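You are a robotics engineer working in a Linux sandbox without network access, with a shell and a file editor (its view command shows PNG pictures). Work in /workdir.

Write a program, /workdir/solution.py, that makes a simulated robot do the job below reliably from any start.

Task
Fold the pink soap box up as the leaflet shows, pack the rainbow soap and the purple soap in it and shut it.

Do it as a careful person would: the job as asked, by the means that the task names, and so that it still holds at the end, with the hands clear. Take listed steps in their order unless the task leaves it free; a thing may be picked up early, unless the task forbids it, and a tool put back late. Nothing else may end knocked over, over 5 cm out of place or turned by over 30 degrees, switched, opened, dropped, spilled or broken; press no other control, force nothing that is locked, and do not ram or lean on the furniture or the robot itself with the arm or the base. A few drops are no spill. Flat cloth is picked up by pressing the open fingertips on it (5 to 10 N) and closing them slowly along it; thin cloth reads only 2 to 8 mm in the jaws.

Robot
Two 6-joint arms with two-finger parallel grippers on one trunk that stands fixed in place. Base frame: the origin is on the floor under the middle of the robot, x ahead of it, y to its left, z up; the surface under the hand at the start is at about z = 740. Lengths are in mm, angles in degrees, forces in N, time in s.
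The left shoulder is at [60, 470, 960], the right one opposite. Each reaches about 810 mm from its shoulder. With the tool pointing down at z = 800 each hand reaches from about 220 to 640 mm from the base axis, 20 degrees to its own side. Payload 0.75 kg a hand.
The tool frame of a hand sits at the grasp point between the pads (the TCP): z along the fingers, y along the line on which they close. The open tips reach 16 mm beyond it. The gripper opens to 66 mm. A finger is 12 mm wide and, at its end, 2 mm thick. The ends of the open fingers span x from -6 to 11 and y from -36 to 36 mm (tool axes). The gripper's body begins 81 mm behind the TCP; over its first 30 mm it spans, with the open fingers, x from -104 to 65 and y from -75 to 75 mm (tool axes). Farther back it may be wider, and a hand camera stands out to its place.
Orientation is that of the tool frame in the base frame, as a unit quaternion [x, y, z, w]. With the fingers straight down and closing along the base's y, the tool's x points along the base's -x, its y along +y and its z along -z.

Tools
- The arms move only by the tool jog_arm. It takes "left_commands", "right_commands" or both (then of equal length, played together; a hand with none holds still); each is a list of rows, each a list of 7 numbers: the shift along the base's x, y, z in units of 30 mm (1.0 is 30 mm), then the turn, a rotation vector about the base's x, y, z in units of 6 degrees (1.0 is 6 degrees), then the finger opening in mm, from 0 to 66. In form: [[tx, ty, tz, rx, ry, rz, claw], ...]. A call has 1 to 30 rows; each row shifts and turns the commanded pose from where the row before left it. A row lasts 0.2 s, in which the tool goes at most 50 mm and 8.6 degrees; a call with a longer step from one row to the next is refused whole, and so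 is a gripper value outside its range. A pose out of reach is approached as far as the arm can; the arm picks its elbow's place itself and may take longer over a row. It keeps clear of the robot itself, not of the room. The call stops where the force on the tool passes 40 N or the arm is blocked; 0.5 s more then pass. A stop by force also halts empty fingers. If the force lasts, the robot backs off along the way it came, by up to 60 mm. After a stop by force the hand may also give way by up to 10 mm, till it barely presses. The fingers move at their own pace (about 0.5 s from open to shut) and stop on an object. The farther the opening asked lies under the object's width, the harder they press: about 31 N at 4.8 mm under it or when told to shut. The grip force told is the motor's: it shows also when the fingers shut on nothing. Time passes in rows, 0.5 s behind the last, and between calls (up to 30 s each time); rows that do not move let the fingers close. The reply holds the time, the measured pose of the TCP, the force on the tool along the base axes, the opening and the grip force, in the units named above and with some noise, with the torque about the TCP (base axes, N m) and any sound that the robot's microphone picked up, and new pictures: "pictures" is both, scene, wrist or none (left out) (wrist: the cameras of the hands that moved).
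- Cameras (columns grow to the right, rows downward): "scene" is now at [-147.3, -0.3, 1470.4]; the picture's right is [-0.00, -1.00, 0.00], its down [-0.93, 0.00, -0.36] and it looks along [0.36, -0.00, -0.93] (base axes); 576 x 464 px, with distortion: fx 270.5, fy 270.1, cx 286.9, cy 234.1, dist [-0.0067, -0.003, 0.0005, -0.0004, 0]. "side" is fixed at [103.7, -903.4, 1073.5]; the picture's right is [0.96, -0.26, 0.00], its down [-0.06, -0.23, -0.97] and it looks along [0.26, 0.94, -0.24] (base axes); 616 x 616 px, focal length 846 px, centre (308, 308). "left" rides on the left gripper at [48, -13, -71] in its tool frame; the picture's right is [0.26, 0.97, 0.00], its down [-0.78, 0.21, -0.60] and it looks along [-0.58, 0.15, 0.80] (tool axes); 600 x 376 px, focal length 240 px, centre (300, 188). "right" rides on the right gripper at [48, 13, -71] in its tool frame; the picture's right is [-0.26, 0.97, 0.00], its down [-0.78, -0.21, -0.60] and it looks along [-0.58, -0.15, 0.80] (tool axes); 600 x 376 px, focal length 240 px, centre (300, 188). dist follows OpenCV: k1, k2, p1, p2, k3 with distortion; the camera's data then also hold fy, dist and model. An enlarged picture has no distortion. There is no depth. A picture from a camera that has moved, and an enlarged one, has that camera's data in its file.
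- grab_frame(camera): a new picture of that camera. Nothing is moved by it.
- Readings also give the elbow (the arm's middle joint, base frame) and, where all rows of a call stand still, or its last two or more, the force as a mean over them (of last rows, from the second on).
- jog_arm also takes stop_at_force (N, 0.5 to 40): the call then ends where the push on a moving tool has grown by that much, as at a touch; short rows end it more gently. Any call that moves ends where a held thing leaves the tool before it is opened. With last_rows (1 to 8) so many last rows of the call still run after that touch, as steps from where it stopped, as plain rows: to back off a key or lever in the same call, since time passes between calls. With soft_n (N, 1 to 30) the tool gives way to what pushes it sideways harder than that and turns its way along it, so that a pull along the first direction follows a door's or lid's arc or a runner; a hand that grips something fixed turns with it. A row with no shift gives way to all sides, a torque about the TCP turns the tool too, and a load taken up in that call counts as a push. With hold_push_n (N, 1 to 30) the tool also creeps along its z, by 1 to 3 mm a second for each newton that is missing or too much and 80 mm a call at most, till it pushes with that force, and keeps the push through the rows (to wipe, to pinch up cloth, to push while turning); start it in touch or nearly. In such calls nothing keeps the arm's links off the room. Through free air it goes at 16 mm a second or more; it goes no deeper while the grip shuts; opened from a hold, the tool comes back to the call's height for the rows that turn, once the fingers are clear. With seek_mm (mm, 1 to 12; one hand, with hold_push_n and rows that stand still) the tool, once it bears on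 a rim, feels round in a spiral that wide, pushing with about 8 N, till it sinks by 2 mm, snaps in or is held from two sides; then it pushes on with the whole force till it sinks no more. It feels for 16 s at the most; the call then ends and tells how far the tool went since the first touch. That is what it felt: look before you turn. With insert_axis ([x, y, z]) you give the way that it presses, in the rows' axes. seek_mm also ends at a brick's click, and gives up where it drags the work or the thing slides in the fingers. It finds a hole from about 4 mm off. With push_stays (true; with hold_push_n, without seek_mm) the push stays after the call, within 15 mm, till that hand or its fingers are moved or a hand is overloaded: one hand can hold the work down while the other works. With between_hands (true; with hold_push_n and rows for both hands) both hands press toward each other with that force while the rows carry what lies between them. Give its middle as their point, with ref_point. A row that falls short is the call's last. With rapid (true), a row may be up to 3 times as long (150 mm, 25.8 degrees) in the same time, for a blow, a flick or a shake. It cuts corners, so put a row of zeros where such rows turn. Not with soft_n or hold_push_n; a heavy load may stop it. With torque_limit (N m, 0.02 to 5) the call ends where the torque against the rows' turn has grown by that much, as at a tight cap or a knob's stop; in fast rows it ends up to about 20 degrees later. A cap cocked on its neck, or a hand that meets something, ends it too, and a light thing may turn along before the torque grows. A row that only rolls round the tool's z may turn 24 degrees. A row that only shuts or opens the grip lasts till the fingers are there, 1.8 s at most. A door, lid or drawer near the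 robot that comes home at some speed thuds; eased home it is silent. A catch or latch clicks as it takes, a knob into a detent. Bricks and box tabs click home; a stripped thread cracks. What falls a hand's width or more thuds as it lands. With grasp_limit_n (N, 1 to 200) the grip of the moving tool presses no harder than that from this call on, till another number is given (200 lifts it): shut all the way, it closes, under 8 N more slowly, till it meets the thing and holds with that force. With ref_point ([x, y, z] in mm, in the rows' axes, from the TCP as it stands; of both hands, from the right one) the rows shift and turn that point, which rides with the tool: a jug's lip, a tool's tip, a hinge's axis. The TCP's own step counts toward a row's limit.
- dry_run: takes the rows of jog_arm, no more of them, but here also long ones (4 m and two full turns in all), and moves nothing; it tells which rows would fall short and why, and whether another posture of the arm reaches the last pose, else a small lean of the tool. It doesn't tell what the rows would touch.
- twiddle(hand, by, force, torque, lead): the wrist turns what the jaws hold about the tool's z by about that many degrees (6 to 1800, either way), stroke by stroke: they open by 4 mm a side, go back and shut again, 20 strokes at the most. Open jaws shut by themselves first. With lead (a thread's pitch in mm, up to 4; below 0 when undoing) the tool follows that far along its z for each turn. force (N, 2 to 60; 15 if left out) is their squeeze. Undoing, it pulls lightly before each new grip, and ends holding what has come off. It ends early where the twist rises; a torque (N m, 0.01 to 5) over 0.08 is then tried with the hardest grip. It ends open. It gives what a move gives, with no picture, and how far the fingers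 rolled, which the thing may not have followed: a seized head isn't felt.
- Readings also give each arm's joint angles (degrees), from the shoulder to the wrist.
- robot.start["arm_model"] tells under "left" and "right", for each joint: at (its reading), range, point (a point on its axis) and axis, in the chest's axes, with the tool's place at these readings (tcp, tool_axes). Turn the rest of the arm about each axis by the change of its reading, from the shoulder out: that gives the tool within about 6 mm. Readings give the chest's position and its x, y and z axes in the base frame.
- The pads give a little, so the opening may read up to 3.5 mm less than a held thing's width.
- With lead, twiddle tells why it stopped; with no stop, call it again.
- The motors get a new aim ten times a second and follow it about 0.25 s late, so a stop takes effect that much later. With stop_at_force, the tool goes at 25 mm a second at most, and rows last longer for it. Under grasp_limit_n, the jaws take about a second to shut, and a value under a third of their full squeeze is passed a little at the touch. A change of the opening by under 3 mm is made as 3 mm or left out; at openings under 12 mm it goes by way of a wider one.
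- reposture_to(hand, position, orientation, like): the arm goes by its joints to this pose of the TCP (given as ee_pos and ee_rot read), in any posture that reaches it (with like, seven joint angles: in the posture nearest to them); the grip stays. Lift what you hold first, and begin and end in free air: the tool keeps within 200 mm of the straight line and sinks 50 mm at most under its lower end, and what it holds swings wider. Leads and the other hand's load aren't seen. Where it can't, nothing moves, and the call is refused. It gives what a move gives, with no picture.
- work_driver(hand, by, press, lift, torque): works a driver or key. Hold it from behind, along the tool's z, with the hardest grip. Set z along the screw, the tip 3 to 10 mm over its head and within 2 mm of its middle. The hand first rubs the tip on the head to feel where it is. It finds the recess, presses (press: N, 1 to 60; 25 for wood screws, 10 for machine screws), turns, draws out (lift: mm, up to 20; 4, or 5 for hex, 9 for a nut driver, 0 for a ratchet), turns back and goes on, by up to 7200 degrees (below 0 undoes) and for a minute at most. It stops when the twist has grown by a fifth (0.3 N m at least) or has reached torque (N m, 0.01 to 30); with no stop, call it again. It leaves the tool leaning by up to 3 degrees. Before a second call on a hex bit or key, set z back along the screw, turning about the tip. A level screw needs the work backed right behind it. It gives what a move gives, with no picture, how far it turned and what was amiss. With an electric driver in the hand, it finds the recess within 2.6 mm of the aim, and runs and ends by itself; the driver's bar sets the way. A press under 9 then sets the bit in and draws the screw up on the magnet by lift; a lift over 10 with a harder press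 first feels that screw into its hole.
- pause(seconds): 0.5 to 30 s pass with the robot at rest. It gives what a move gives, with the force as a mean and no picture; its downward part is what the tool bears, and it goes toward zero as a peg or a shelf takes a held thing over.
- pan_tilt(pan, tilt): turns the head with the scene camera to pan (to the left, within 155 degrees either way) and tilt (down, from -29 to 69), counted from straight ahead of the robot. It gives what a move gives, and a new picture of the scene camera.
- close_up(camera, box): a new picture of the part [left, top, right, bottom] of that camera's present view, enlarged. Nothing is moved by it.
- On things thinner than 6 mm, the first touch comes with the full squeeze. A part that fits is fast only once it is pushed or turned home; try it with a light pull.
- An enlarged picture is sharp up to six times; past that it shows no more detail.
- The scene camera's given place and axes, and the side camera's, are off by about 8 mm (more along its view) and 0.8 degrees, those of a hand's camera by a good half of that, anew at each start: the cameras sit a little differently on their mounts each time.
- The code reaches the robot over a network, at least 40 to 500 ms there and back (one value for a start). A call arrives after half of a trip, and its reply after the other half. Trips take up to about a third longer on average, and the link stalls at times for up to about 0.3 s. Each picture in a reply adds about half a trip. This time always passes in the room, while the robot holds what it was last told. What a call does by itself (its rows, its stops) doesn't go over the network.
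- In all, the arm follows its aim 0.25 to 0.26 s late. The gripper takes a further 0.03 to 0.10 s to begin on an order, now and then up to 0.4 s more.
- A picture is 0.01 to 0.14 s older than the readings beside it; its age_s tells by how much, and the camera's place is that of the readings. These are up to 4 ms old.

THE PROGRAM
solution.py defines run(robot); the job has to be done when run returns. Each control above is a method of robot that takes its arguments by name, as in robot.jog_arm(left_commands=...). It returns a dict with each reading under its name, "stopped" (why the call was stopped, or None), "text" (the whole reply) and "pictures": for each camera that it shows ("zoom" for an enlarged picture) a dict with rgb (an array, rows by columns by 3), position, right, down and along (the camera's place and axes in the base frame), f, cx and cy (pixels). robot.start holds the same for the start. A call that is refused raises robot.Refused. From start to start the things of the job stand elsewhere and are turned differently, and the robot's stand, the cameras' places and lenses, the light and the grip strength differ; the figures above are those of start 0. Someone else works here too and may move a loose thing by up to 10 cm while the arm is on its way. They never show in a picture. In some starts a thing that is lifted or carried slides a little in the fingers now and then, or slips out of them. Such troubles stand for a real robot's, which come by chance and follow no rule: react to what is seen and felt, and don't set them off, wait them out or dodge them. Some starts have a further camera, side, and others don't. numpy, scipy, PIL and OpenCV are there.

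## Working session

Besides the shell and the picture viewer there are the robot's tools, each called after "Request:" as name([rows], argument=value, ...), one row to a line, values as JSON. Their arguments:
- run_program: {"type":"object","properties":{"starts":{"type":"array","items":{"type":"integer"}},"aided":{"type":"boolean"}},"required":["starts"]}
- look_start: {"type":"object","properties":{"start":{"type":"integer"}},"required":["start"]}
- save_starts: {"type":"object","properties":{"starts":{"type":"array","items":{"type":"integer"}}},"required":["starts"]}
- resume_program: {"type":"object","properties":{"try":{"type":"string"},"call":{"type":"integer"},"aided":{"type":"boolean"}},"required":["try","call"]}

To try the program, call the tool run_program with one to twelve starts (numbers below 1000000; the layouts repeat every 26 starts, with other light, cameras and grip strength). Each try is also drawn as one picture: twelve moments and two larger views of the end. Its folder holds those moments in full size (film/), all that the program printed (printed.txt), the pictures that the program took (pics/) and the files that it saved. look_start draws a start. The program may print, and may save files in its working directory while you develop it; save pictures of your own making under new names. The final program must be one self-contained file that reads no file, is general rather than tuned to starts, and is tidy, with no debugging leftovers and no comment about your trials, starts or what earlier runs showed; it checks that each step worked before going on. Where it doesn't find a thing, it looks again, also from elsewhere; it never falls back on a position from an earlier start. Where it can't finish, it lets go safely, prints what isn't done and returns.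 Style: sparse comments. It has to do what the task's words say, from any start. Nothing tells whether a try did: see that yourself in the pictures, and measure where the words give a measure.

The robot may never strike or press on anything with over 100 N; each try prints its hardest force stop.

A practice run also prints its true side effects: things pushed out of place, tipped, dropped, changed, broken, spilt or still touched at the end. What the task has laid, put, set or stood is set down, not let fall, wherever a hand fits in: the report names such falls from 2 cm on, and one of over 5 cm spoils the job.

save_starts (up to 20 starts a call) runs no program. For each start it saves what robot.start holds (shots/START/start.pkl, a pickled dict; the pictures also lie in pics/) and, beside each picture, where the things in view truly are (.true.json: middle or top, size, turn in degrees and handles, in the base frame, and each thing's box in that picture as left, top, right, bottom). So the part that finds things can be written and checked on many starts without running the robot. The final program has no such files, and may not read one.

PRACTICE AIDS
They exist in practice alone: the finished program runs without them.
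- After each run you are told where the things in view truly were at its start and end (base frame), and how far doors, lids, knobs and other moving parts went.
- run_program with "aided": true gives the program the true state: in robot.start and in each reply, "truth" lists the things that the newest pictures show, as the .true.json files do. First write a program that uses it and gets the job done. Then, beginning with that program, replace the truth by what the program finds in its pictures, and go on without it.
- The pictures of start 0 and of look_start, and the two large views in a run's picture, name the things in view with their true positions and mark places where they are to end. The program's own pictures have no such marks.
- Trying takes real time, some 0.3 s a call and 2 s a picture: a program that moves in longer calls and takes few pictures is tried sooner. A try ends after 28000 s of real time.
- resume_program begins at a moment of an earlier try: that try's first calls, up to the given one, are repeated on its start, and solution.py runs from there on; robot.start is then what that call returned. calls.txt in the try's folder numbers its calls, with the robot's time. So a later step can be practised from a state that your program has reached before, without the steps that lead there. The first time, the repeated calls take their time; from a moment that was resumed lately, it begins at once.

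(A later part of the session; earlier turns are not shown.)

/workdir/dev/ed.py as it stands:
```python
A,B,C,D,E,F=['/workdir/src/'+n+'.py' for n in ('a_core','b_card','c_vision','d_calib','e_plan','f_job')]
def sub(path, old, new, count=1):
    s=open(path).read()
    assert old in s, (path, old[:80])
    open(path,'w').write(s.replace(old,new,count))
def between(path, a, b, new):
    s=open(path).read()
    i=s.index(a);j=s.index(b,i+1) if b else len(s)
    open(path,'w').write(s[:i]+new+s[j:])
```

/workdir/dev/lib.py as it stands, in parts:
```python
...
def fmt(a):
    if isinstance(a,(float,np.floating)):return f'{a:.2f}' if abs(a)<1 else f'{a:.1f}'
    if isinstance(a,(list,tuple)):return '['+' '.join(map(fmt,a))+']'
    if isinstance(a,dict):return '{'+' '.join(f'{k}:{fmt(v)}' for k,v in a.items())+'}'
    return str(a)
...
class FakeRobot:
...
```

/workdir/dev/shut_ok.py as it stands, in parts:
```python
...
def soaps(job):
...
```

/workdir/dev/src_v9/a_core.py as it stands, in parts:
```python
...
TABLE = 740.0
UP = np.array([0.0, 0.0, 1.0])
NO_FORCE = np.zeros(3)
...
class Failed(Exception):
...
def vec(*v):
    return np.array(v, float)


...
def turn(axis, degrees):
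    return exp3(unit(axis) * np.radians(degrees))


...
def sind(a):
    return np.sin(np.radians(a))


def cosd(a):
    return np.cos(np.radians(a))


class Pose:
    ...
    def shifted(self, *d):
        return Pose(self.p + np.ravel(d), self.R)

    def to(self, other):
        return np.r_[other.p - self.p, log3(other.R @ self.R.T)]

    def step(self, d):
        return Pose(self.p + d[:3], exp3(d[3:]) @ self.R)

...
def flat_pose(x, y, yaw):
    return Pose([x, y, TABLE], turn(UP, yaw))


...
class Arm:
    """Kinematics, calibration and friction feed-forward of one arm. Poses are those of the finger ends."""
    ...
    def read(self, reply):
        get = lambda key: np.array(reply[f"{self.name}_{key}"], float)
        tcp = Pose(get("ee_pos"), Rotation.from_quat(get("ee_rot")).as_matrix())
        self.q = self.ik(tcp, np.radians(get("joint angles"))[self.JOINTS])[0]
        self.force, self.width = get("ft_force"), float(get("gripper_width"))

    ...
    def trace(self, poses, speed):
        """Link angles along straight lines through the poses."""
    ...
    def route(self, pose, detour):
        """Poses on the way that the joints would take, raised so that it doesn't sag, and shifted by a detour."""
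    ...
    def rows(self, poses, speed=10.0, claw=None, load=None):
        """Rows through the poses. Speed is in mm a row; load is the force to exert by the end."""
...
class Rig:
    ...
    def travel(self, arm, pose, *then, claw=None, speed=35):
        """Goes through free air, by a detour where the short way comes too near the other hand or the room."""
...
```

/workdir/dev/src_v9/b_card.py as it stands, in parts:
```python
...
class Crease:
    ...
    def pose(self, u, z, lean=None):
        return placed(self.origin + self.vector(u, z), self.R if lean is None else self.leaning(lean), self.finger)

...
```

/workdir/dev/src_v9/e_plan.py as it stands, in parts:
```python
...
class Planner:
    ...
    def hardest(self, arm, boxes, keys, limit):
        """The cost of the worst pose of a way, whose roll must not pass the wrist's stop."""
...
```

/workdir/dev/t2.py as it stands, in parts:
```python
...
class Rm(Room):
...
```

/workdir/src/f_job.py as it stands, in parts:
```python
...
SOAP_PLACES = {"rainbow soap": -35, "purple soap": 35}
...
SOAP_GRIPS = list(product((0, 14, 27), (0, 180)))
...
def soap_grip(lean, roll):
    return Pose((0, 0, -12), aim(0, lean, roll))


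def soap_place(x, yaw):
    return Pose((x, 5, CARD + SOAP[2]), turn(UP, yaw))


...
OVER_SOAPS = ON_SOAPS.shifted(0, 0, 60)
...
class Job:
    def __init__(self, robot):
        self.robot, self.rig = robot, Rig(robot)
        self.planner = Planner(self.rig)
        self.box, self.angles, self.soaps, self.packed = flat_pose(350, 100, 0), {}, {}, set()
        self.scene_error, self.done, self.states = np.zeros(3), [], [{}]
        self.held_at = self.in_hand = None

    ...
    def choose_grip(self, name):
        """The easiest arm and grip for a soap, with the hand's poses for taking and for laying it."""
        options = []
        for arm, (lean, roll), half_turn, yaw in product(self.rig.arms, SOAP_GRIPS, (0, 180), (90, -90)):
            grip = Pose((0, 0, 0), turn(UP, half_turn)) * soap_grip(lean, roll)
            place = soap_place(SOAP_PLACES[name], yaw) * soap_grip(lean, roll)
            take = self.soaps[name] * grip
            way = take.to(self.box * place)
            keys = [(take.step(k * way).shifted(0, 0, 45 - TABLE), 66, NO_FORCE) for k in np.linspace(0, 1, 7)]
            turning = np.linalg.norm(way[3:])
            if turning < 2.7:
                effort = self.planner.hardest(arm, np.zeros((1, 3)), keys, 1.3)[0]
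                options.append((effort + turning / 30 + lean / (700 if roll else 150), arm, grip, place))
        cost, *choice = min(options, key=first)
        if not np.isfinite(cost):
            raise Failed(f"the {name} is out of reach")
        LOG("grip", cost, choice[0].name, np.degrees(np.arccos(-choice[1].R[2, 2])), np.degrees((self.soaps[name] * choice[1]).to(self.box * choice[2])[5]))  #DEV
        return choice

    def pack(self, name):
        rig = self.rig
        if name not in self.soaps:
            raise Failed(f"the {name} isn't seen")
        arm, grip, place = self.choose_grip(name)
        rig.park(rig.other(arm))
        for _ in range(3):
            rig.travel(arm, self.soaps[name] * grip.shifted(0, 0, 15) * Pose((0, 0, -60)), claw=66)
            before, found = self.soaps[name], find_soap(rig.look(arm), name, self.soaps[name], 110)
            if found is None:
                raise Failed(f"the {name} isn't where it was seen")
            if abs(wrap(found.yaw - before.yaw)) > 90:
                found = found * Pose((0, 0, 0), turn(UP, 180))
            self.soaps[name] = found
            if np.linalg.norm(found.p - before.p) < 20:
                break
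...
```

```bash
cd /workdir && cat > dev/t30.py <<'E'
exec(open('/workdir/dev/t2.py').read().split("if __name__")[0])
job=Job(FakeRobot(25));job.rig.room=Rm(25);job.soaps=job.rig.room.soaps
job.box=flat_pose(380,41,-6);self=job
for name in SOAP_PLACES:
  for arm, (lean, roll), half_turn, yaw in product(self.rig.arms, SOAP_GRIPS, (0, 180), (90, -90)):
    grip = Pose((0, 0, 0), turn(UP, half_turn)) * soap_grip(lean, roll)
    place = soap_place(SOAP_PLACES[name], yaw) * soap_grip(lean, roll)
    take = self.soaps[name] * grip
    way = take.to(self.box * place)
    keys = [(take.step(k * way).shifted(0, 0, 45 - TABLE), 66, NO_FORCE) for k in np.linspace(0, 1, 7)]
    turning = np.linalg.norm(way[3:])
    hov=(take.shifted(0,0,15-TABLE)*Pose((0,0,-60)),66,NO_FORCE)
    if turning < 2.7:
        effort = self.planner.hardest(arm, np.zeros((1, 3)), keys, 1.3)[0]
        e2 = self.planner.hardest(arm, np.zeros((1, 3)), [hov]+keys, 1.3)[0]
        if np.isfinite(effort):print(name,arm.name,lean,roll,half_turn,yaw,fmt([effort,e2,effort + turning / 30 + lean / (700 if roll else 150)]))
E
python3 dev/t30.py; cat src/c_vision.py | sed -n 150,302p
```

```text
rainbow soap right 0 0 0 90 [1.5 1.5 1.6]
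rainbow soap right 0 0 0 -90 [1.7 1.7 1.7]
rainbow soap right 0 180 180 90 [1.7 1.7 1.7]
rainbow soap right 0 180 180 -90 [1.5 1.5 1.6]
rainbow soap right 14 0 0 90 [0.05 0.05 0.19]
rainbow soap right 14 180 180 90 [0.39 0.39 0.46]
rainbow soap right 27 0 0 90 [1.0 1.0 1.3]
rainbow soap right 27 180 180 90 [0.04 0.32 0.13]
purple soap right 14 0 0 90 [0.53 0.53 0.68]
purple soap right 14 0 180 90 [0.54 0.54 0.69]
purple soap right 14 180 180 90 [0.53 0.53 0.61]
purple soap right 27 0 0 90 [0.49 0.49 0.72]
purple soap right 27 0 180 90 [0.77 2.0 1.0]
purple soap right 27 180 180 90 [0.30 2.4 0.39]

def match_edges(view, box, angles, reach):
    """Searches across the model's outline for where the card ends.

    Gives for each point found its panel, its place in the flat blank, its pixel and the outline's normal there.
    """
    parts = []
    for index, frame, outline, _, kind in facing(view, box, angles):
        if kind != "cut":
            ahead = np.roll(outline, -1, 0)
            point = (outline + ahead) / 2
            parts.append(np.c_[np.full(len(point), index), point, frame(point)[:, 2],
                               view.pixels(frame(point)), view.pixels(frame(ahead))])
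    panel, flat, depth, uv, ahead = np.split(np.concatenate(parts), [1, 4, 5, 7], 1)
    normal = (ahead - uv)[:, ::-1] * (-1, 1) / (np.linalg.norm(ahead - uv, axis=1, keepdims=True) + 1e-9)
    pink = silhouette(view, box, angles)
    across = lambda *steps: sample(pink, uv[:, None] + normal[:, None] * vec(*steps)[:, None])
    normal *= np.where(across(2) > 0.5, -1, 1)
    clear = (np.abs(across(-4, -1, 1.5, 5) - (1, 1, 0, 0)).max(1) < 0.5) & (depth[:, 0] > 20)
    if not clear.any():
        return [], [], [], []
    panel, flat, uv, normal = panel[clear, 0].astype(int), flat[clear], uv[clear], normal[clear]
    steps = np.arange(-reach - 6, reach + 6.1, 0.5)
    line = uv[:, None] + normal[:, None] * steps[:, None]
    red, light, pink = (sample(image, line) for image in (view.red, view.light, view.pink))
    drop = red[:, 10:-14] - red[:, 14:-10] + 0.3 * np.maximum(light[:, 10:-14] - light[:, 14:-10], 0)
    clean = (pink[:, 6:-18] > 0.5) & (pink[:, 20:-4] < 0.5) & (light[:, 20:-4] > 0.45 * light[:, 6:-18])
    drop = np.where(clean & np.isfinite(drop), drop, 0)
    i, j = np.arange(len(uv)), drop.argmax(1).clip(1, drop.shape[1] - 2)
    before, peak, after = drop[i, j - 1], drop[i, j], drop[i, j + 1]
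    shift = steps[12:-12][j] + 0.5 * np.clip((after - before) / (2 * (2 * peak - before - after) + 1e-6), -0.5, 0.5)
    return [column[peak > 8] for column in (panel, flat, uv + normal * shift[:, None], normal)]


def fit_box(view, guess, angles, spread, loose=(), reaches=(30, 20, 12, 8, 5, 3, 3)):
    """Refines the pose and the bent creases. Gives both, how many edge points agree, and their information matrix."""
    creases = [name for name in PANELS if angles.get(name) or name in loose]
    moved_by = np.array([[hangs_on(name, crease) for crease in creases] for name in PANELS])
    spread = np.r_[spread[:3], np.radians(np.r_[spread[3:], [12 if name in loose else 2 for name in creases]])]
    box, bends, to_camera = guess, np.zeros(len(creases)), view.pose.inv()
    bent = lambda: {name: angles.get(name, 0) + bend for name, bend in zip(creases, np.degrees(bends))}
    for reach in reaches:
        panel, flat, seen, normal = match_edges(view, box, bent(), reach)
        if len(panel) < 15:
            return guess, angles, 0, None
        for _ in range(3):
            frames = panel_frames(box, bent())
            R, p = np.array([f.R for f in frames.values()]), np.array([f.p for f in frames.values()])
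            world = np.einsum("nij,nj->ni", R[panel], flat) + p[panel]
            local = to_camera(world)
            error = ((view.pixels(local) - seen) * normal).sum(1)
            slope = view.f / local[:, 2:] * np.c_[normal, -(normal * local[:, :2]).sum(1) / local[:, 2]] @ view.pose.R.T
            swings = [np.cross(world - frames[name](PANELS[name].crease), slope) @ frames[name].R @ PANELS[name].axis
                      * moved_by[panel, k] for k, name in enumerate(creases)]
            J = np.column_stack([slope, np.cross(world - box.p, slope), *swings])
            weight = 1 / (1 + (error / max(0.6, reach / 5)) ** 2) / max(1, reach / 4) ** 2
            information = J.T @ (J * weight[:, None])
            step = -np.linalg.solve(information + np.diag(spread ** -2),
                                    J.T @ (weight * error) + np.r_[guess.to(box), bends] / spread ** 2)
            box, bends = box.step(step[:6]), bends + step[6:]
    return box, bent(), int((np.abs(error) < 1).sum()), information


def track_box(view, box, angles, loose):
    """Fits the box with a narrow and a wide search. Gives pose and creases, or None if neither fit is good."""
    for name in loose:
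        angles = {**angles, name: likeliest_angle(view, box, angles, name, np.arange(0, angles[name] + 30, 5))}
    fits = []
    for spread, reaches, favour in ((vec(5, 5, 1.5, 0.4, 0.4, 1.5), (10, 7, 5, 3, 3), 1.25),
                                    (vec(15, 15, 1.5, 0.4, 0.4, 5), (30, 20, 12, 8, 5, 3, 3), 1)):
        found, bent, count, _ = fit_box(view, box, angles, spread, loose, reaches)
        agreement = outline_match(view, found, bent)
        if count >= 15 and agreement > 0.75 and np.linalg.norm(found.p - box.p) < 30:
            fits.append((favour * agreement * count, found, bent))
        FITS.append((count, agreement))  #DEV
    return max(fits, key=first)[1:] if fits else None


def soap_print(name, cell):
    """The colours of a soap's top."""
    x, y = np.meshgrid(*[np.arange(-n, n + 1) * cell for n in (SOAP[:2] / 2 / cell).astype(int)], indexing="ij")
    if name == "purple soap":
        rgb = np.where(np.abs(x)[..., None] < 15.5, (205, 200, 175), (135, 85, 175))
    else:
        colours = vec((105, 55, 150), (45, 80, 170), (60, 135, 70), (220, 190, 50), (220, 120, 40), (190, 50, 45),
                      (210, 210, 210))
        ring = np.digitize(np.hypot(x, y + 13.5), (8, 11.7, 15.4, 19.1, 22.8, 26.5))
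        rgb = colours[np.where(y > -13.5, ring, 6)]
    return np.dstack(chroma(cv2.GaussianBlur(rgb.astype(np.float32), (0, 0), 1.2 / cell)))


def find_soap(view, name, near, span):
    """Pose of the middle of a soap's top, searched in the plane of a pose; None if it isn't there."""
    colours = np.dstack([view.magenta, view.warm]) * (view.light > 45)[..., None]
    for cell, span, turns in ((2.5, span, range(0, 360, 10)), (0.8, 6, range(-8, 9))):
        template, results = soap_print(name, cell), []
        places = np.arange(-span, span + cell, cell)
        x, y = (places[0] + (np.arange(len(places) + size - 1) - size // 2) * cell for size in template.shape[:2])
        for angle in turns:
            plane = near * Pose((0, 0, 0), turn(UP, angle))
            seen = np.nan_to_num(view.from_above(colours, plane, x, y))
            shared, own = (cv2.matchTemplate(a, b, cv2.TM_CCORR) / (template ** 2).sum()
                           for a, b in ((seen, template), (seen ** 2, np.ones_like(template))))
            gain = np.clip(shared, 0.45, 1.2)  # glare pales the print
            misfit = (own - 2 * gain * shared) / gain ** 2 + 1
            i, j = np.unravel_index(misfit.argmin(), misfit.shape)
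            results.append((misfit[i, j], plane * Pose((places[i], places[j], 0))))
        misfit, near = min(results, key=first)
    LOG("soap", name, round(100 * misfit), near.p, near.yaw)  #DEV
    return near if misfit < 0.5 else None


class Room:
    """Distances to the robot's platform, to low things like the board and to tall ones like the leaflet."""

    CELL, PLATFORM = 4.0, (172, 830)

    def __init__(self, view, box, angles, soaps, on_table):
        self.on_table = on_table
        x, y = np.arange(0, 800, self.CELL), np.arange(-700, 700, self.CELL)
        top = lambda image: np.nan_to_num(view.from_above(image, flat_pose(0, 0, 0), x, y))
        grown = lambda mask, by: ndimage.distance_transform_edt(~mask) * self.CELL < by
        shade = cv2.GaussianBlur(np.log(view.light + 8), (0, 0), 1)
        edges = top(np.hypot(*np.gradient(shade))) > 0.03
        low = (top(view.warm) > 0.2) & (top(view.magenta) < 0.05)
        card = grown(top(silhouette(view, box, angles)) > 0.5, 20)
        for soap in soaps:
            spot = np.hypot(x[:, None] - soap.p[0], y - soap.p[1]) < 46
            low, card = (low & ~spot, card | spot) if card[spot].mean() > 0.3 else (low | spot, card)
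        low = ndimage.binary_opening(low, np.ones((5, 5)))
        robot = ndimage.binary_opening(top(view.light) < 70, np.ones((4, 4)))
        tall = edges & (x[:, None] > 330) & ~grown(low | robot, 32) & ~card
        patches, _ = ndimage.label(grown(tall, 20))
        tall &= np.bincount(patches[tall], minlength=patches.max() + 1)[patches] > 40
        tall = ~grown(~grown(tall, 60), 60) | tall | (x[:, None] > 760)
        self.low, self.tall = (ndimage.distance_transform_edt(~mask) * self.CELL for mask in (low, tall))

    def overhang(self, points):
        """How far points may lie beyond the table's near edge, which the platform hides."""
        y = np.arange(-700, 700, 10)
        edge = (self.on_table[:, :1] + 0.27 * np.abs(self.on_table[:, 1:2] - y)).min(0) - 10
        return np.interp(points[..., 1], y, np.minimum(edge, 235)) - points[..., 0]

    def to_platform(self, points):
        return np.maximum(points[..., 0] - self.PLATFORM[0], points[..., 2] - self.PLATFORM[1])

    def clearance(self, points):
        x, y, z = np.moveaxis(points, -1, 0)
        height, column = z - TABLE, np.clip((y + 702) / self.CELL, 0, self.low.shape[1] - 1).astype(int)
        at = lambda table, x: table[np.clip(x / self.CELL + 0.5, 0, len(table) - 1).astype(int), column]
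        platform = np.where(height > 12, self.to_platform(points), np.inf)
        leaning_back = at(self.tall, x - 0.4 * height)
        return np.minimum(np.minimum(np.maximum(at(self.low, x), height - 30), leaning_back), platform)
```

```bash
cd /workdir && head -3 runs/099_start228/calls.txt; grep -v "jog_arm$\|grab_frame$\|pause$\|pan_tilt$\|close_up$" runs/099_start228/calls.txt runs/099_start233/calls.txt | head; for s in 208 228 233 230; do echo $s $(grep pan_tilt runs/099_start$s/calls.txt | awk '{print $1":"$2}'); done; cat dev/build.py dev/full.py; sed -n 1,200p dev/harness.py
```

```text
1 1.9 s jog_arm
2 4.5 s jog_arm
3 5.8 s pan_tilt
208 3:6.3 37:81.2 48:132.0 59:163.7 507:1159.0
228 3:5.8 44:105.8 53:148.1 254:639.1 505:1169.7
233 3:5.7 37:76.6 46:118.5 57:151.8 413:914.4 457:991.7 464:1017.7 471:1041.0 478:1063.8 485:1086.1
230 3:6.4 44:101.3 53:141.6 64:171.2 73:195.6 84:228.1 532:1180.2
import sys,glob,base64,pickle,os,zlib
src=''.join(open(f).read() for f in sorted(glob.glob('/workdir/src/*.py')))
cks=[open(f,'rb').read() for f in sys.argv[2:]]
open('/workdir/solution.py','w').write(src+open('/workdir/dev/harness.py').read()+open(sys.argv[1]).read()+f'\nRESUME={[base64.b64encode(ck) for ck in cks]!r}\n')
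compile(open('/workdir/solution.py').read(),'s','exec')
for f,ck in zip(sys.argv[2:],cks): print(f,'resume call',pickle.loads(zlib.decompress(ck))[0])
def experiment(job):
    try:
        job.work()
    finally:
        for arm in job.rig.arms: job.rig.park(arm)
        TRUTH("final", "left")


import pickle, base64, traceback, time
np.set_printoptions(precision=1, suppress=True, linewidth=200)
VERBOSE, STRICT, SEEN, CAMS, PX = True, False, {}, {}, None
class Proxy:
    def __init__(s, robot, n):
        s._r, s.n, s.start, s.Refused, s.truth, s.t, s.aided = robot, n, robot.start, robot.Refused, {}, 0, 'truth' in robot.start
        s.note(robot.start)
    def note(s, r):
        t = r.get('truth'); t = t['things'] if isinstance(t, dict) else t
        s.t = r.get('t', s.t)
        if t and r.get('pictures'): s.truth = {x['name'].replace('pink soap box ', ''): x for x in t}
    def __getattr__(s, name):
        def call(**k):
            s.n += 1
            r = getattr(s._r, name)(**k); s.note(r); s.last = r
            if name == 'jog_arm':
                L = [l[:200] for l in r['text'].split('\n') if not l.startswith(('left','right','t:','chest','head'))]
                if any(w in l for l in L for w in ('short', 'itself', 'reach', 'clear', 'heard')): LOG('TEXT', L[:3])
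            return r
        return call
def fmt(a):
    if isinstance(a, (float, np.floating)): return f'{a:.2f}' if 0 < abs(a) < 1 else f'{a:.1f}' if abs(a) < 100 else f'{a:.0f}'
    if isinstance(a, (list, tuple)): return '[' + ' '.join(map(fmt, a)) + ']'
    if isinstance(a, dict): return '{' + ' '.join(f'{k}:{fmt(v)}' for k, v in a.items()) + '}'
    return str(a)
def LOG(*a):
    with open('log.txt', 'a') as f: f.write(f'#{PX.n} ' + ' '.join(map(fmt, a)) + '\n')
def MORE(*a):
    with open('log.txt', 'rb+') as f: f.seek(-1, 2); f.write((' | ' + ' '.join(map(fmt, a)) + '\n').encode())
def short(n): return ''.join(w[0] for w in n.split()).upper() if n not in ('lid',) else 'LID'
def TRUTH(tag='', cam=None, box=None):
    if not PX.aided or (cam and not VERBOSE): return
    if cam: PX.grab_frame(camera=cam)
    T = PX.truth; b = T.get('pink soap box')
    new = {n: x['now'] for n, x in T.items() if abs(x.get('now', 0) - SEEN.get(n, 0)) > 0.9}
    SEEN.update(new); out = [{short(n): v for n, v in new.items()}] if new else []
    if b:
        now = vec(*b['centre'][:2], b['yaw'], b['tilt'])
        if box: out += ['err', vec(*(box.p[:2] - now[:2]), wrap(box.yaw - now[2]))]
        if np.abs(now - SEEN.get(0, 0)).max() > 1.5: out += ['at', now]; SEEN[0] = now
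    (LOG if tag else MORE)(tag, *out)
def SOAPLOG(name, pose):
    t = PX.truth.get(name)
    if PX.aided and t and pose: MORE('err', pose.p - vec(*t['centre'][:2], t['centre'][2] + 12), (pose.yaw - t['yaw'] + 45) % 90 - 45)
def KEEP(view, box, angles):
    im = np.ascontiguousarray(view.rgb[..., ::-1]); to = view.pose.inv()
    for name, face in faces(view, panel_frames(box, angles)).items():
        rim = (to * face)(PANELS[name].rim); rim = rim[rim[:, 2] > 15]
        if len(rim) > 2: cv2.polylines(im, [np.round(view.pixels(rim) * 16).astype(np.int32)], True, (0, 255, 0), 1, cv2.LINE_AA, 4)
    cv2.imwrite(f'o{PX.n:04d}.jpg', im)
    pickle.dump((enc(view.pose), enc(box), angles, JOB.rig.grey, enc(JOB.box), JOB.angles, {a.name: (a.pose.p, a.pose.R, a.width) for a in JOB.rig.arms}), open(f'o{PX.n:04d}.pkl', 'wb'))
class Quit(Exception): pass
def GIVE_UP():
    if STRICT: raise Quit
def ZOOM(cam, P, half):
    c = CAMS[cam]; v = View(c); u = v.project(np.array(P, float)); r = v.f * half / v.pose.inv()(P)[2]
    H, W = c['rgb'].shape[:2]; a = H / W; u = np.clip(u, [r, r * a], [W - r, H - r * a])
    return PX.close_up(camera=cam, box=[float(u[0] - r), float(u[1] - r * a), float(u[0] + r), float(u[1] + r * a)])
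def enc(o):
    if isinstance(o, Pose): return ('Pose', o.p, o.R)
    if isinstance(o, Room): return ('Room', {k: v.astype(np.float16) for k, v in o.__dict__.items()})
    if isinstance(o, dict): return {k: enc(v) for k, v in o.items()}
    if isinstance(o, list): return [enc(v) for v in o]
    if type(o) is tuple: return ('Tuple', [enc(v) for v in o])
    return o
def dec(o):
    if isinstance(o, tuple) and o[0] == 'Pose': return Pose(o[1], o[2])
    if isinstance(o, tuple) and o[0] == 'Tuple': return tuple(dec(v) for v in o[1])
    if isinstance(o, tuple) and o[0] == 'Room':
        r = Room.__new__(Room); r.__dict__.update({k: v.astype(float) for k, v in o[1].items()}); return r
    if isinstance(o, dict): return {k: dec(v) for k, v in o.items()}
    if isinstance(o, list): return [dec(v) for v in o]
    return o
def CHECK(name, job):
    import zlib
    rig = job.rig
    cams = {k: {**v, 'rgb': v['rgb'].shape} for k, v in CAMS.items()}
    state = (PX.n, [enc(a.__dict__) for a in rig.arms], enc({k: v for k, v in job.__dict__.items() if k not in ('rig', 'robot', 'planner')}), cams, enc(rig.room), rig.grey, {**SEEN, 't': PX.t})
    open(f'ck_{name}.pkl', 'wb').write(zlib.compress(pickle.dumps(state)))
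    LOG('==', name, 't', PX.t, 'real', round(time.time() - T0))
def run(robot):
    global PX, JOB, T0
    import zlib
    T0 = time.time()
    if RESUME:
        far = lambda ck: sum(np.abs(np.radians(robot.start[a['name'] + '_joint angles'])[Arm.JOINTS] - a['q']).sum() for a in ck[1])
        n, arms, state, cams, room, grey, seen = min((pickle.loads(zlib.decompress(base64.b64decode(r))) for r in RESUME), key=lambda ck: far(ck) + abs(ck[-1].get('t', robot.start['t']) - robot.start['t']))
        PX = Proxy(robot, n); rig = Rig.__new__(Rig); rig.robot, rig.room, rig.grey = PX, dec(room), grey; SEEN.update(seen)
        rig.left, rig.right = rig.arms = [Arm.__new__(Arm), Arm.__new__(Arm)]
        for a, d in zip(rig.arms, arms): a.__dict__.update(dec(d))
        CAMS.update({k: {**v, 'rgb': np.zeros(v['rgb'], np.uint8)} for k, v in cams.items()})
        job = Job.__new__(Job); job.robot, job.rig, job.planner = PX, rig, Planner(rig); job.states, job.in_hand = [{}], None; job.__dict__.update(dec(state))
    else:
        PX = Proxy(robot, 0); job = Job(PX); CAMS.update({k: v for k, v in robot.start['pictures'].items() if k in ('side', 'scene')})
    JOB = job
    try:
        experiment(job)
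    except Quit:
        print('QUIT', job.done)
    except Exception:
        LOG(traceback.format_exc()[-900:]); print('EXC', job.done)
    LOG('end t', PX.t, 'real', round(time.time() - T0))
def ang(n, cam='left'):
    if cam: PX.grab_frame(camera=cam)
    return PX.truth.get(n, {}).get('now', -99)
```

```bash
cd /workdir && sed -n '225,262p' runs/099_start228/calls.txt | tr '\n' ';'; echo; sed -n '385,420p' runs/099_start233/calls.txt | tr '\n' ';'; echo; ls runs/099_start228/pics | grep png | tr '\n' ' '; echo;  ls runs/099_start233/pics | grep png | tr '\n' ' '
```

```text
225 589.2 s jog_arm;226 591.0 s jog_arm;227 591.2 s grab_frame;228 595.0 s jog_arm;229 596.0 s jog_arm;230 598.3 s jog_arm;231 599.4 s jog_arm;232 600.4 s jog_arm;233 601.9 s jog_arm;234 603.8 s jog_arm;235 605.4 s jog_arm;236 607.4 s jog_arm;237 608.8 s jog_arm;238 609.9 s jog_arm;239 611.2 s jog_arm;240 612.4 s jog_arm;241 613.7 s jog_arm;242 614.7 s jog_arm;243 616.1 s jog_arm;244 617.4 s jog_arm;245 618.8 s jog_arm;246 620.1 s jog_arm;247 621.1 s jog_arm;248 622.7 s jog_arm;249 624.1 s jog_arm;250 627.4 s jog_arm;251 630.8 s jog_arm;252 633.1 s jog_arm;253 638.0 s jog_arm;254 639.1 s pan_tilt;255 639.4 s close_up;256 649.1 s jog_arm;257 649.3 s grab_frame;258 655.7 s jog_arm;259 655.8 s grab_frame;260 658.1 s jog_arm;261 660.2 s jog_arm;262 661.2 s jog_arm;
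385 865.1 s jog_arm;386 866.5 s jog_arm;387 867.5 s jog_arm;388 868.4 s jog_arm;389 869.4 s jog_arm;390 870.4 s jog_arm;391 871.4 s jog_arm;392 872.2 s jog_arm;393 873.0 s jog_arm;394 873.7 s jog_arm;395 874.5 s jog_arm;396 875.3 s jog_arm;397 877.8 s pause;398 884.0 s jog_arm;399 885.2 s jog_arm;400 887.4 s jog_arm;401 888.5 s jog_arm;402 889.7 s jog_arm;403 890.8 s jog_arm;404 891.7 s jog_arm;405 892.5 s jog_arm;406 897.3 s pause;407 898.1 s jog_arm;408 899.5 s jog_arm;409 902.6 s jog_arm;410 906.1 s jog_arm;411 908.2 s jog_arm;412 913.3 s jog_arm;413 914.4 s pan_tilt;414 914.5 s close_up;415 921.0 s jog_arm;416 921.1 s grab_frame;417 926.4 s jog_arm;418 926.4 s grab_frame;419 928.4 s jog_arm;420 930.4 s jog_arm;
000_left.png 000_right.png 000_scene.png 000_side.png 003_scene.png 004_zoom.png 007_left.png 008_left.png 010_left.png 013_left.png 015_left.png 018_left.png 020_left.png 026_left.png 030_left.png 034_right.png 035_right.png 038_right.png 041_right.png 043_right.png 046_right.png 048_right.png 051_right.png 054_right.png 056_scene.png 057_zoom.png 060_left.png 067_scene.png 068_zoom.png 071_left.png 073_right.png 078_left.png 098_left.png 105_left.png 113_left.png 127_left.png 140_left.png 144_left.png 148_left.png 152_left.png 155_left.png 158_right.png 162_left.png 179_left.png 186_left.png 190_left.png 198_left.png 211_left.png 215_left.png 217_left.png 220_right.png 224_left.png 254_left.png 263_left.png 291_scene.png 292_zoom.png 294_left.png 296_right.png 301_left.png 348_left.png 353_left.png 355_left.png 357_right.png 362_left.png 380_left.png 386_left.png 392_left.png 398_left.png 400_left.png 402_right.png 408_left.png 426_left.png 432_left.png 437_left.png 442_left.png 444_left.png 446_right.png 451_left.png 478_left.png 483_left.png 487_left.png 490_right.png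 493_right.png 498_right.png 502_right.png 504_right.png 506_right.png 511_right.png 515_right.png 518_left.png 519_right.png 553_scene.png 554_zoom.png 
000_left.png 000_right.png 000_scene.png 000_side.png 003_scene.png 004_zoom.png 007_left.png 008_left.png 010_left.png 013_left.png 015_left.png 018_left.png 020_left.png 023_left.png 027_right.png 028_right.png 030_right.png 033_right.png 035_right.png 038_right.png 040_right.png 043_right.png 045_scene.png 046_zoom.png 049_left.png 056_scene.png 057_zoom.png 061_left.png 070_scene.png 071_zoom.png 074_left.png 076_right.png 082_left.png 101_left.png 108_left.png 117_left.png 130_left.png 143_left.png 149_left.png 151_left.png 155_right.png 159_left.png 176_left.png 183_left.png 185_left.png 193_left.png 206_left.png 210_left.png 213_left.png 215_right.png 220_left.png 251_left.png 270_left.png 279_left.png 322_left.png 327_left.png 329_left.png 331_right.png 337_left.png 357_left.png 363_left.png 368_left.png 373_left.png 376_right.png 378_left.png 383_right.png 401_right.png 407_right.png 411_left.png 416_left.png 418_left.png 420_right.png 425_left.png 456_scene.png 457_zoom.png 459_left.png 461_right.png 466_left.png 493_left.png 497_right.png 501_scene.png 502_zoom.png 504_right.png 508_scene.png 509_zoom.png 511_right.png 515_scene.png 516_zoom.png 518_right.png 522_scene.png 523_zoom.png 525_right.png 529_scene.png 530_zoom.png 532_right.png 
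```

```bash
cd /workdir && cat > dev/e40.py <<'E'
exec(open('/workdir/dev/ed.py').read())
sub(F,'''def soap_place(x, yaw):''','''def approach(pose):
    return pose.shifted(0, 0, 15) * Pose((0, 0, -60))


def soap_place(x, yaw):''')
sub(F,'''            keys = [(take.step(k * way).shifted(0, 0, 45 - TABLE), 66, NO_FORCE) for k in np.linspace(0, 1, 7)]
''','''            poses = approach(take), *(take.step(k * way).shifted(0, 0, 45) for k in np.linspace(0, 1, 7))
            keys = [(pose.shifted(0, 0, -TABLE), 66, NO_FORCE) for pose in poses]
''')
sub(F,'''            rig.travel(arm, self.soaps[name] * grip.shifted(0, 0, 15) * Pose((0, 0, -60)), claw=66)''','''            rig.travel(arm, approach(self.soaps[name] * grip), claw=66)''')
E
python3 dev/e40.py
cat > dev/t31.py <<'E'
exec(open('/workdir/dev/t2.py').read().split("if __name__")[0])
QUIET=True
rng=np.random.default_rng(int(sys.argv[1]));D=float(sys.argv[2])
bad=0;tot=0
for n in range(26):
    room=Rm(n);base=dict(room.soaps);out=[]
    for rep in range(4):
        job=Job(FakeRobot(n));job.rig.room=room
        job.box=flat_pose(rng.uniform(350,390),rng.uniform(20,70),rng.uniform(-9,3))
        for a in job.rig.arms:a.cal[:6]=rng.normal(0,1,6)*Arm.CAL_SD[:6]
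        for name in sorted(SOAP_PLACES):
            ang=rng.uniform(0,360);d=D*rng.uniform(.4,1)
            s=base[name].shifted(d*cosd(ang),d*sind(ang),0)*Pose((0,0,0),turn(UP,rng.normal(0,D/10+1)))
            job.soaps={**base,name:s};tot+=1
            try:
                st='over'
                def go(arm,p):
                    for det in ((0, 0, 0), (0, 0, 50), (0, 70, 30), (-50, 70, 80), (0, 150, 60), (-100, 120, 140)):
                        with suppress(Failed):
                            r=arm.route(p,vec(*det)*(1,arm.sign,1));arm.trace(r,35);return arm.rows(r,35)
                    raise Failed('no way')
                go(job.rig.right,job.rig.right.rest);go(job.rig.right,job.box*OVER_SOAPS)
                st='choose';arm,grip,place=job.choose_grip(name);take=s*grip
                st='hover';go(arm,approach(take))
                st='take';arm.rows([take.shifted(0,0,25),take,take.shifted(0,0,48)])
                st='bring';arm.rows([(job.box*place).shifted(0,0,48),job.box*place,(job.box*place).shifted(0,0,25)*Pose((0,0,-50))])
            except Failed as e:
                bad+=1;out.append(f'{name[:3]} {st} {s.p[:2].round()} {s.yaw:.0f}')
    if out:print(n,out)
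print(bad,tot)
E
python3 dev/t31.py 1 0 & python3 dev/t31.py 2 100; wait
```

```text
0 208
0 208
```

```bash
cd /workdir && cat > dev/e41.py <<'E'
exec(open('/workdir/dev/ed.py').read())
sub(F,'''                options.append((effort + turning / 30 + lean / (700 if roll else 150), arm, grip, place))
        cost, *choice = min(options, key=first)
''','''                effort += 0.3 * (self.tried.count((name, lean, roll)) // 2)
                options.append((effort + turning / 30 + lean / (700 if roll else 150), lean, roll, arm, grip, place))
        cost, lean, roll, *choice = min(options, key=first)
        self.tried.append((name, lean, roll))
''')
sub(F,'''        self.scene_error, self.done, self.states = np.zeros(3), [], [{}]
''','''        self.scene_error, self.done, self.tried, self.states = np.zeros(3), [], [], [{}]
''')
E
python3 dev/e41.py && python3 dev/t31.py 3 60 && python3 dev/build.py dev/full.py
```

```text
0 208
```

Request:
run_program(starts=[259,261,263,265,268,272,274,276,279,281,283,284], aided=true)

```text
start 259: the program ran to its end; ended at 1369 s after 678 calls; force stops 2, the hardest at 48 N; side effects: none; picture: runs/100_start259/film.png
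truly, at the start (base frame, mm): pink soap box middle [376.0, 97.0, 741.0], turned -7.0 degrees; rainbow soap middle [499.0, -362.0, 758.0], turned 3.0 degrees; pink soap box inside top [376.0, 98.0, 743.0], turned -7.0 degrees; purple soap middle [500.0, -266.0, 758.0], turned -4.0 degrees; pink soap box left front ear middle [264.0, 39.0, 741.0], turned to 0.0 degrees (shut 90.0, open 0.0); pink soap box left side middle [272.0, 109.0, 741.0], turned to 0.0 degrees (shut 90.0, open 0.0); pink soap box front wall middle [367.0, 27.0, 741.0], turned to -0.0 degrees (shut 90.0, open 0.0); pink soap box wall top middle [365.0, 6.0, 741.0], turned to -0.0 degrees (shut 90.0, open 0.0); pink soap box inner wall middle [362.0, -15.0, 741.0], turned to -0.0 degrees (shut 90.0, open 0.0); pink soap box left back ear middle [280.0, 177.0, 741.0], turned to 0.0 degrees (shut 90.0, open 0.0); pink soap box back wall middle [384.0, 166.0, 741.0], turned to -0.0 degrees (shut 90.0, open 0.0); soap board middle [500.0, -314.0, 743.0], turned -1.0 degrees; pink soap box right front ear middle [471.0, 14.0, 741.0], turned to 0.0 degrees (shut 90.0, open 0.0); pink soap box left lid wing middle [298.0, 243.0, 741.0], turned to 0.0 degrees (shut 90.0, open 0.0); pink soap box right side middle [480.0, 84.0, 741.0], turned to 0.0 degrees (shut 90.0, open 0.0); pink soap box lid middle [392.0, 230.0, 741.0], turned to -0.0 degrees (shut 90.0, open 0.0)
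truly, at the end (base frame, mm): pink soap box middle [400.0, 44.0, 741.0], turned -4.0 degrees; rainbow soap middle [362.0, 49.0, 755.0], turned 86.0 degrees; pink soap box inside top [400.0, 45.0, 743.0], turned -4.0 degrees; purple soap middle [434.0, 43.0, 755.0], turned 86.0 degrees; soap board middle [500.0, -314.0, 743.0], turned -1.0 degrees; pink soap box back wall middle [404.0, 96.0, 760.0], turned to 86.4 degrees (shut 90.0, open 0.0); pink soap box left back ear middle [338.0, 97.0, 759.0], turned to 89.8 degrees (shut 90.0, open 0.0); pink soap box right back ear middle [469.0, 87.0, 759.0], turned to 89.9 degrees (shut 90.0, open 0.0)
truly, parts that move: pink soap box left front ear turns from 90 (shut) to 0 (open) degrees: 0 at the start, -12.3 to 143.4 on the way, 89.4 at the end; pink soap box left side turns from 90 (shut) to 0 (open) degrees: 0 at the start, -0.1 to 140 on the way, 90 at the end; pink soap box front wall turns from 90 (shut) to 0 (open) degrees: -0 at the start, -0.2 to 91.3 on the way, 89.2 at the end; pink soap box wall top turns from 90 (shut) to 0 (open) degrees: -0 at the start, -0 to 107.1 on the way, 83.7 at the end; pink soap box inner wall turns from 90 (shut) to 0 (open) degrees: -0 at the start, -0.7 to 106.9 on the way, 96.2 at the end; pink soap box left back ear turns from 90 (shut) to 0 (open) degrees: 0 at the start, -12.3 to 140.8 on the way, 89.8 at the end; pink soap box back wall turns from 90 (shut) to 0 (open) degrees: -0 at the start, -0.1 to 90.8 on the way, 86.4 at the end; pink soap box right front ear turns from 90 (shut) to 0 (open) degrees: 0 at the start, -0.2 to 141.9 on the way, 89.4 at the end

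start 261: the program ran to its end; ended at 1165 s after 582 calls; force stops 0; side effects: none; picture: runs/100_start261/film.png
truly, at the start (base frame, mm): pink soap box middle [337.0, 184.0, 741.0], turned 150.0 degrees; rainbow soap middle [295.0, -188.0, 758.0], turned -58.0 degrees; pink soap box inside top [337.0, 182.0, 743.0], turned 150.0 degrees; purple soap middle [380.0, -142.0, 758.0], turned -65.0 degrees; pink soap box front wall middle [372.0, 244.0, 741.0], turned to -0.0 degrees (shut 90.0, open 0.0); pink soap box left side middle [428.0, 132.0, 741.0], turned to 0.0 degrees (shut 90.0, open 0.0); pink soap box left front ear middle [463.0, 193.0, 741.0], turned to 0.0 degrees (shut 90.0, open 0.0); pink soap box wall top middle [382.0, 263.0, 741.0], turned to -0.0 degrees (shut 90.0, open 0.0); pink soap box back wall middle [303.0, 123.0, 741.0], turned to -0.0 degrees (shut 90.0, open 0.0); pink soap box inner wall middle [393.0, 281.0, 741.0], turned to 0.0 degrees (shut 90.0, open 0.0); pink soap box left back ear middle [394.0, 72.0, 741.0], turned to 0.0 degrees (shut 90.0, open 0.0); pink soap box right side middle [246.0, 236.0, 741.0], turned to 0.0 degrees (shut 90.0, open 0.0); pink soap box right front ear middle [281.0, 296.0, 741.0], turned to 0.0 degrees (shut 90.0, open 0.0); pink soap box lid middle [271.0, 67.0, 741.0], turned to -0.0 degrees (shut 90.0, open 0.0); pink soap box left lid wing middle [352.0, 18.0, 741.0], turned to 0.0 degrees (shut 90.0, open 0.0); pink soap box right back ear middle [213.0, 175.0, 741.0], turned to 0.0 degrees (shut 90.0, open 0.0)
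truly, at the end (base frame, mm): pink soap box middle [384.0, 52.0, 741.0], turned -4.0 degrees; rainbow soap middle [349.0, 60.0, 755.0], turned -92.0 degrees; pink soap box inside top [385.0, 54.0, 743.0], turned -4.0 degrees; purple soap middle [417.0, 52.0, 755.0], turned -94.0 degrees; soap box leaflet middle [671.0, 317.0, 873.0], turned -103.0 degrees; soap board middle [338.0, -165.0, 743.0], turned -62.0 degrees; pink soap box back wall middle [388.0, 105.0, 760.0], turned to 86.3 degrees (shut 90.0, open 0.0); pink soap box left back ear middle [322.0, 105.0, 759.0], turned to 89.2 degrees (shut 90.0, open 0.0); pink soap box right back ear middle [453.0, 97.0, 759.0], turned to 89.2 degrees (shut 90.0, open 0.0)
truly, parts that move: pink soap box front wall turns from 90 (shut) to 0 (open) degrees: -0 at the start, -0.1 to 90.9 on the way, 89.1 at the end; pink soap box left side turns from 90 (shut) to 0 (open) degrees: 0 at the start, 0 to 140.5 on the way, 90 at the end; pink soap box left front ear turns from 90 (shut) to 0 (open) degrees: 0 at the start, -13.3 to 143.9 on the way, 89.4 at the end; pink soap box wall top turns from 90 (shut) to 0 (open) degrees: -0 at the start, -0 to 111.7 on the way, 83.8 at the end; pink soap box back wall turns from 90 (shut) to 0 (open) degrees: -0 at the start, -0.1 to 90.7 on the way, 86.3 at the end; pink soap box inner wall turns from 90 (shut) to 0 (open) degrees: 0 at the start, 0 to 106.7 on the way, 95 at the end; pink soap box left back ear turns from 90 (shut) to 0 (open) degrees: 0 at the start, -13.3 to 144.2 on the way, 89.2 at the end; pink soap box right side turns from 90 (shut) to 0 (open) degrees: 0 at the start, 0 to 138.5 on the way, 90 at the end

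start 263: the program ran to its end; ended at 1182 s after 564 calls; force stops 0; side effects: none; picture: runs/100_start263/film.png
truly, at the start (base frame, mm): pink soap box middle [391.0, 170.0, 741.0], turned -180.0 degrees; rainbow soap middle [380.0, -108.0, 758.0], turned -169.0 degrees; pink soap box inside top [391.0, 168.0, 743.0], turned -180.0 degrees; purple soap middle [391.0, -204.0, 758.0], turned -176.0 degrees; pink soap box front wall middle [391.0, 240.0, 741.0], turned to -0.0 degrees (shut 90.0, open 0.0); soap board middle [386.0, -156.0, 743.0], turned -173.0 degrees; pink soap box wall top middle [391.0, 261.0, 741.0], turned to -0.0 degrees (shut 90.0, open 0.0); pink soap box back wall middle [391.0, 100.0, 741.0], turned to -0.0 degrees (shut 90.0, open 0.0); pink soap box right side middle [286.0, 170.0, 741.0], turned to 0.0 degrees (shut 90.0, open 0.0); pink soap box lid flap middle [391.0, -24.0, 741.0], turned to 0.0 degrees (shut 90.0, open 0.0); pink soap box inner wall middle [391.0, 282.0, 741.0], turned to -0.0 degrees (shut 90.0, open 0.0); pink soap box right front ear middle [286.0, 240.0, 741.0], turned to 0.0 degrees (shut 90.0, open 0.0); pink soap box right back ear middle [286.0, 101.0, 741.0], turned to 0.0 degrees (shut 90.0, open 0.0); pink soap box left side middle [495.0, 170.0, 741.0], turned to 0.0 degrees (shut 90.0, open 0.0); pink soap box left front ear middle [495.0, 240.0, 741.0], turned to 0.0 degrees (shut 90.0, open 0.0); pink soap box right lid wing middle [296.0, 33.0, 741.0], turned to 0.0 degrees (shut 90.0, open 0.0)
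truly, at the end (base frame, mm): pink soap box middle [372.0, 61.0, 741.0], turned -10.0 degrees; rainbow soap middle [334.0, 71.0, 755.0], turned -100.0 degrees; pink soap box inside top [373.0, 62.0, 743.0], turned -10.0 degrees; purple soap middle [402.0, 56.0, 755.0], turned 80.0 degrees; soap board middle [386.0, -156.0, 743.0], turned -173.0 degrees; pink soap box left back ear middle [316.0, 120.0, 759.0], turned to 89.9 degrees (shut 90.0, open 0.0); pink soap box back wall middle [382.0, 112.0, 760.0], turned to 86.4 degrees (shut 90.0, open 0.0); pink soap box right back ear middle [446.0, 97.0, 759.0], turned to 90.0 degrees (shut 90.0, open 0.0); pink soap box lid middle [374.0, 68.0, 774.0], turned to 97.2 degrees (shut 90.0, open 0.0); pink soap box left lid wing middle [294.0, 80.0, 762.0], turned to 96.3 degrees (shut 90.0, open 0.0)
truly, parts that move: pink soap box front wall turns from 90 (shut) to 0 (open) degrees: -0 at the start, -0.1 to 91.8 on the way, 89.2 at the end; pink soap box wall top turns from 90 (shut) to 0 (open) degrees: -0 at the start, -0 to 113.4 on the way, 83.5 at the end; pink soap box back wall turns from 90 (shut) to 0 (open) degrees: -0 at the start, -0.1 to 90.7 on the way, 86.4 at the end; pink soap box right side turns from 90 (shut) to 0 (open) degrees: 0 at the start, 0 to 140 on the way, 90 at the end; pink soap box lid flap turns from 90 (shut) to 0 (open) degrees: 0 at the start, 0 to 103.8 on the way, 81.8 at the end; pink soap box inner wall turns from 90 (shut) to 0 (open) degrees: -0 at the start, -0 to 107.6 on the way, 95.3 at the end; pink soap box right front ear turns from 90 (shut) to 0 (open) degrees: 0 at the start, -12.2 to 142.3 on the way, 89.4 at the end; pink soap box right back ear turns from 90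 (shut) to 0 (open) degrees: 0 at the start, -12.2 to 144.2 on the way, 90 at the end

start 265: the program ran to its end; ended at 1086 s after 564 calls; force stops 0; side effects: none; picture: runs/100_start265/film.png
truly, at the start (base frame, mm): pink soap box middle [378.0, 115.0, 741.0], turned 32.0 degrees; rainbow soap middle [369.0, -202.0, 758.0], turned -69.0 degrees; pink soap box inside top [377.0, 117.0, 743.0], turned 32.0 degrees; purple soap middle [461.0, -175.0, 758.0], turned -76.0 degrees; soap board middle [415.0, -189.0, 743.0], turned -73.0 degrees; pink soap box left front ear middle [327.0, 0.0, 741.0], turned to 0.0 degrees (shut 90.0, open 0.0); pink soap box inner wall middle [438.0, 20.0, 741.0], turned to -0.0 degrees (shut 90.0, open 0.0); pink soap box wall top middle [427.0, 38.0, 741.0], turned to -0.0 degrees (shut 90.0, open 0.0); pink soap box back wall middle [341.0, 174.0, 741.0], turned to -0.0 degrees (shut 90.0, open 0.0); pink soap box front wall middle [415.0, 56.0, 741.0], turned to -0.0 degrees (shut 90.0, open 0.0); pink soap box left back ear middle [253.0, 118.0, 741.0], turned to 0.0 degrees (shut 90.0, open 0.0); pink soap box lid middle [307.0, 229.0, 741.0], turned to -0.0 degrees (shut 90.0, open 0.0); pink soap box left side middle [290.0, 60.0, 741.0], turned to 0.0 degrees (shut 90.0, open 0.0); pink soap box left lid wing middle [226.0, 181.0, 741.0], turned to 0.0 degrees (shut 90.0, open 0.0); pink soap box right back ear middle [430.0, 229.0, 741.0], turned to 0.0 degrees (shut 90.0, open 0.0); pink soap box lid flap middle [275.0, 280.0, 741.0], turned to 0.0 degrees (shut 90.0, open 0.0)
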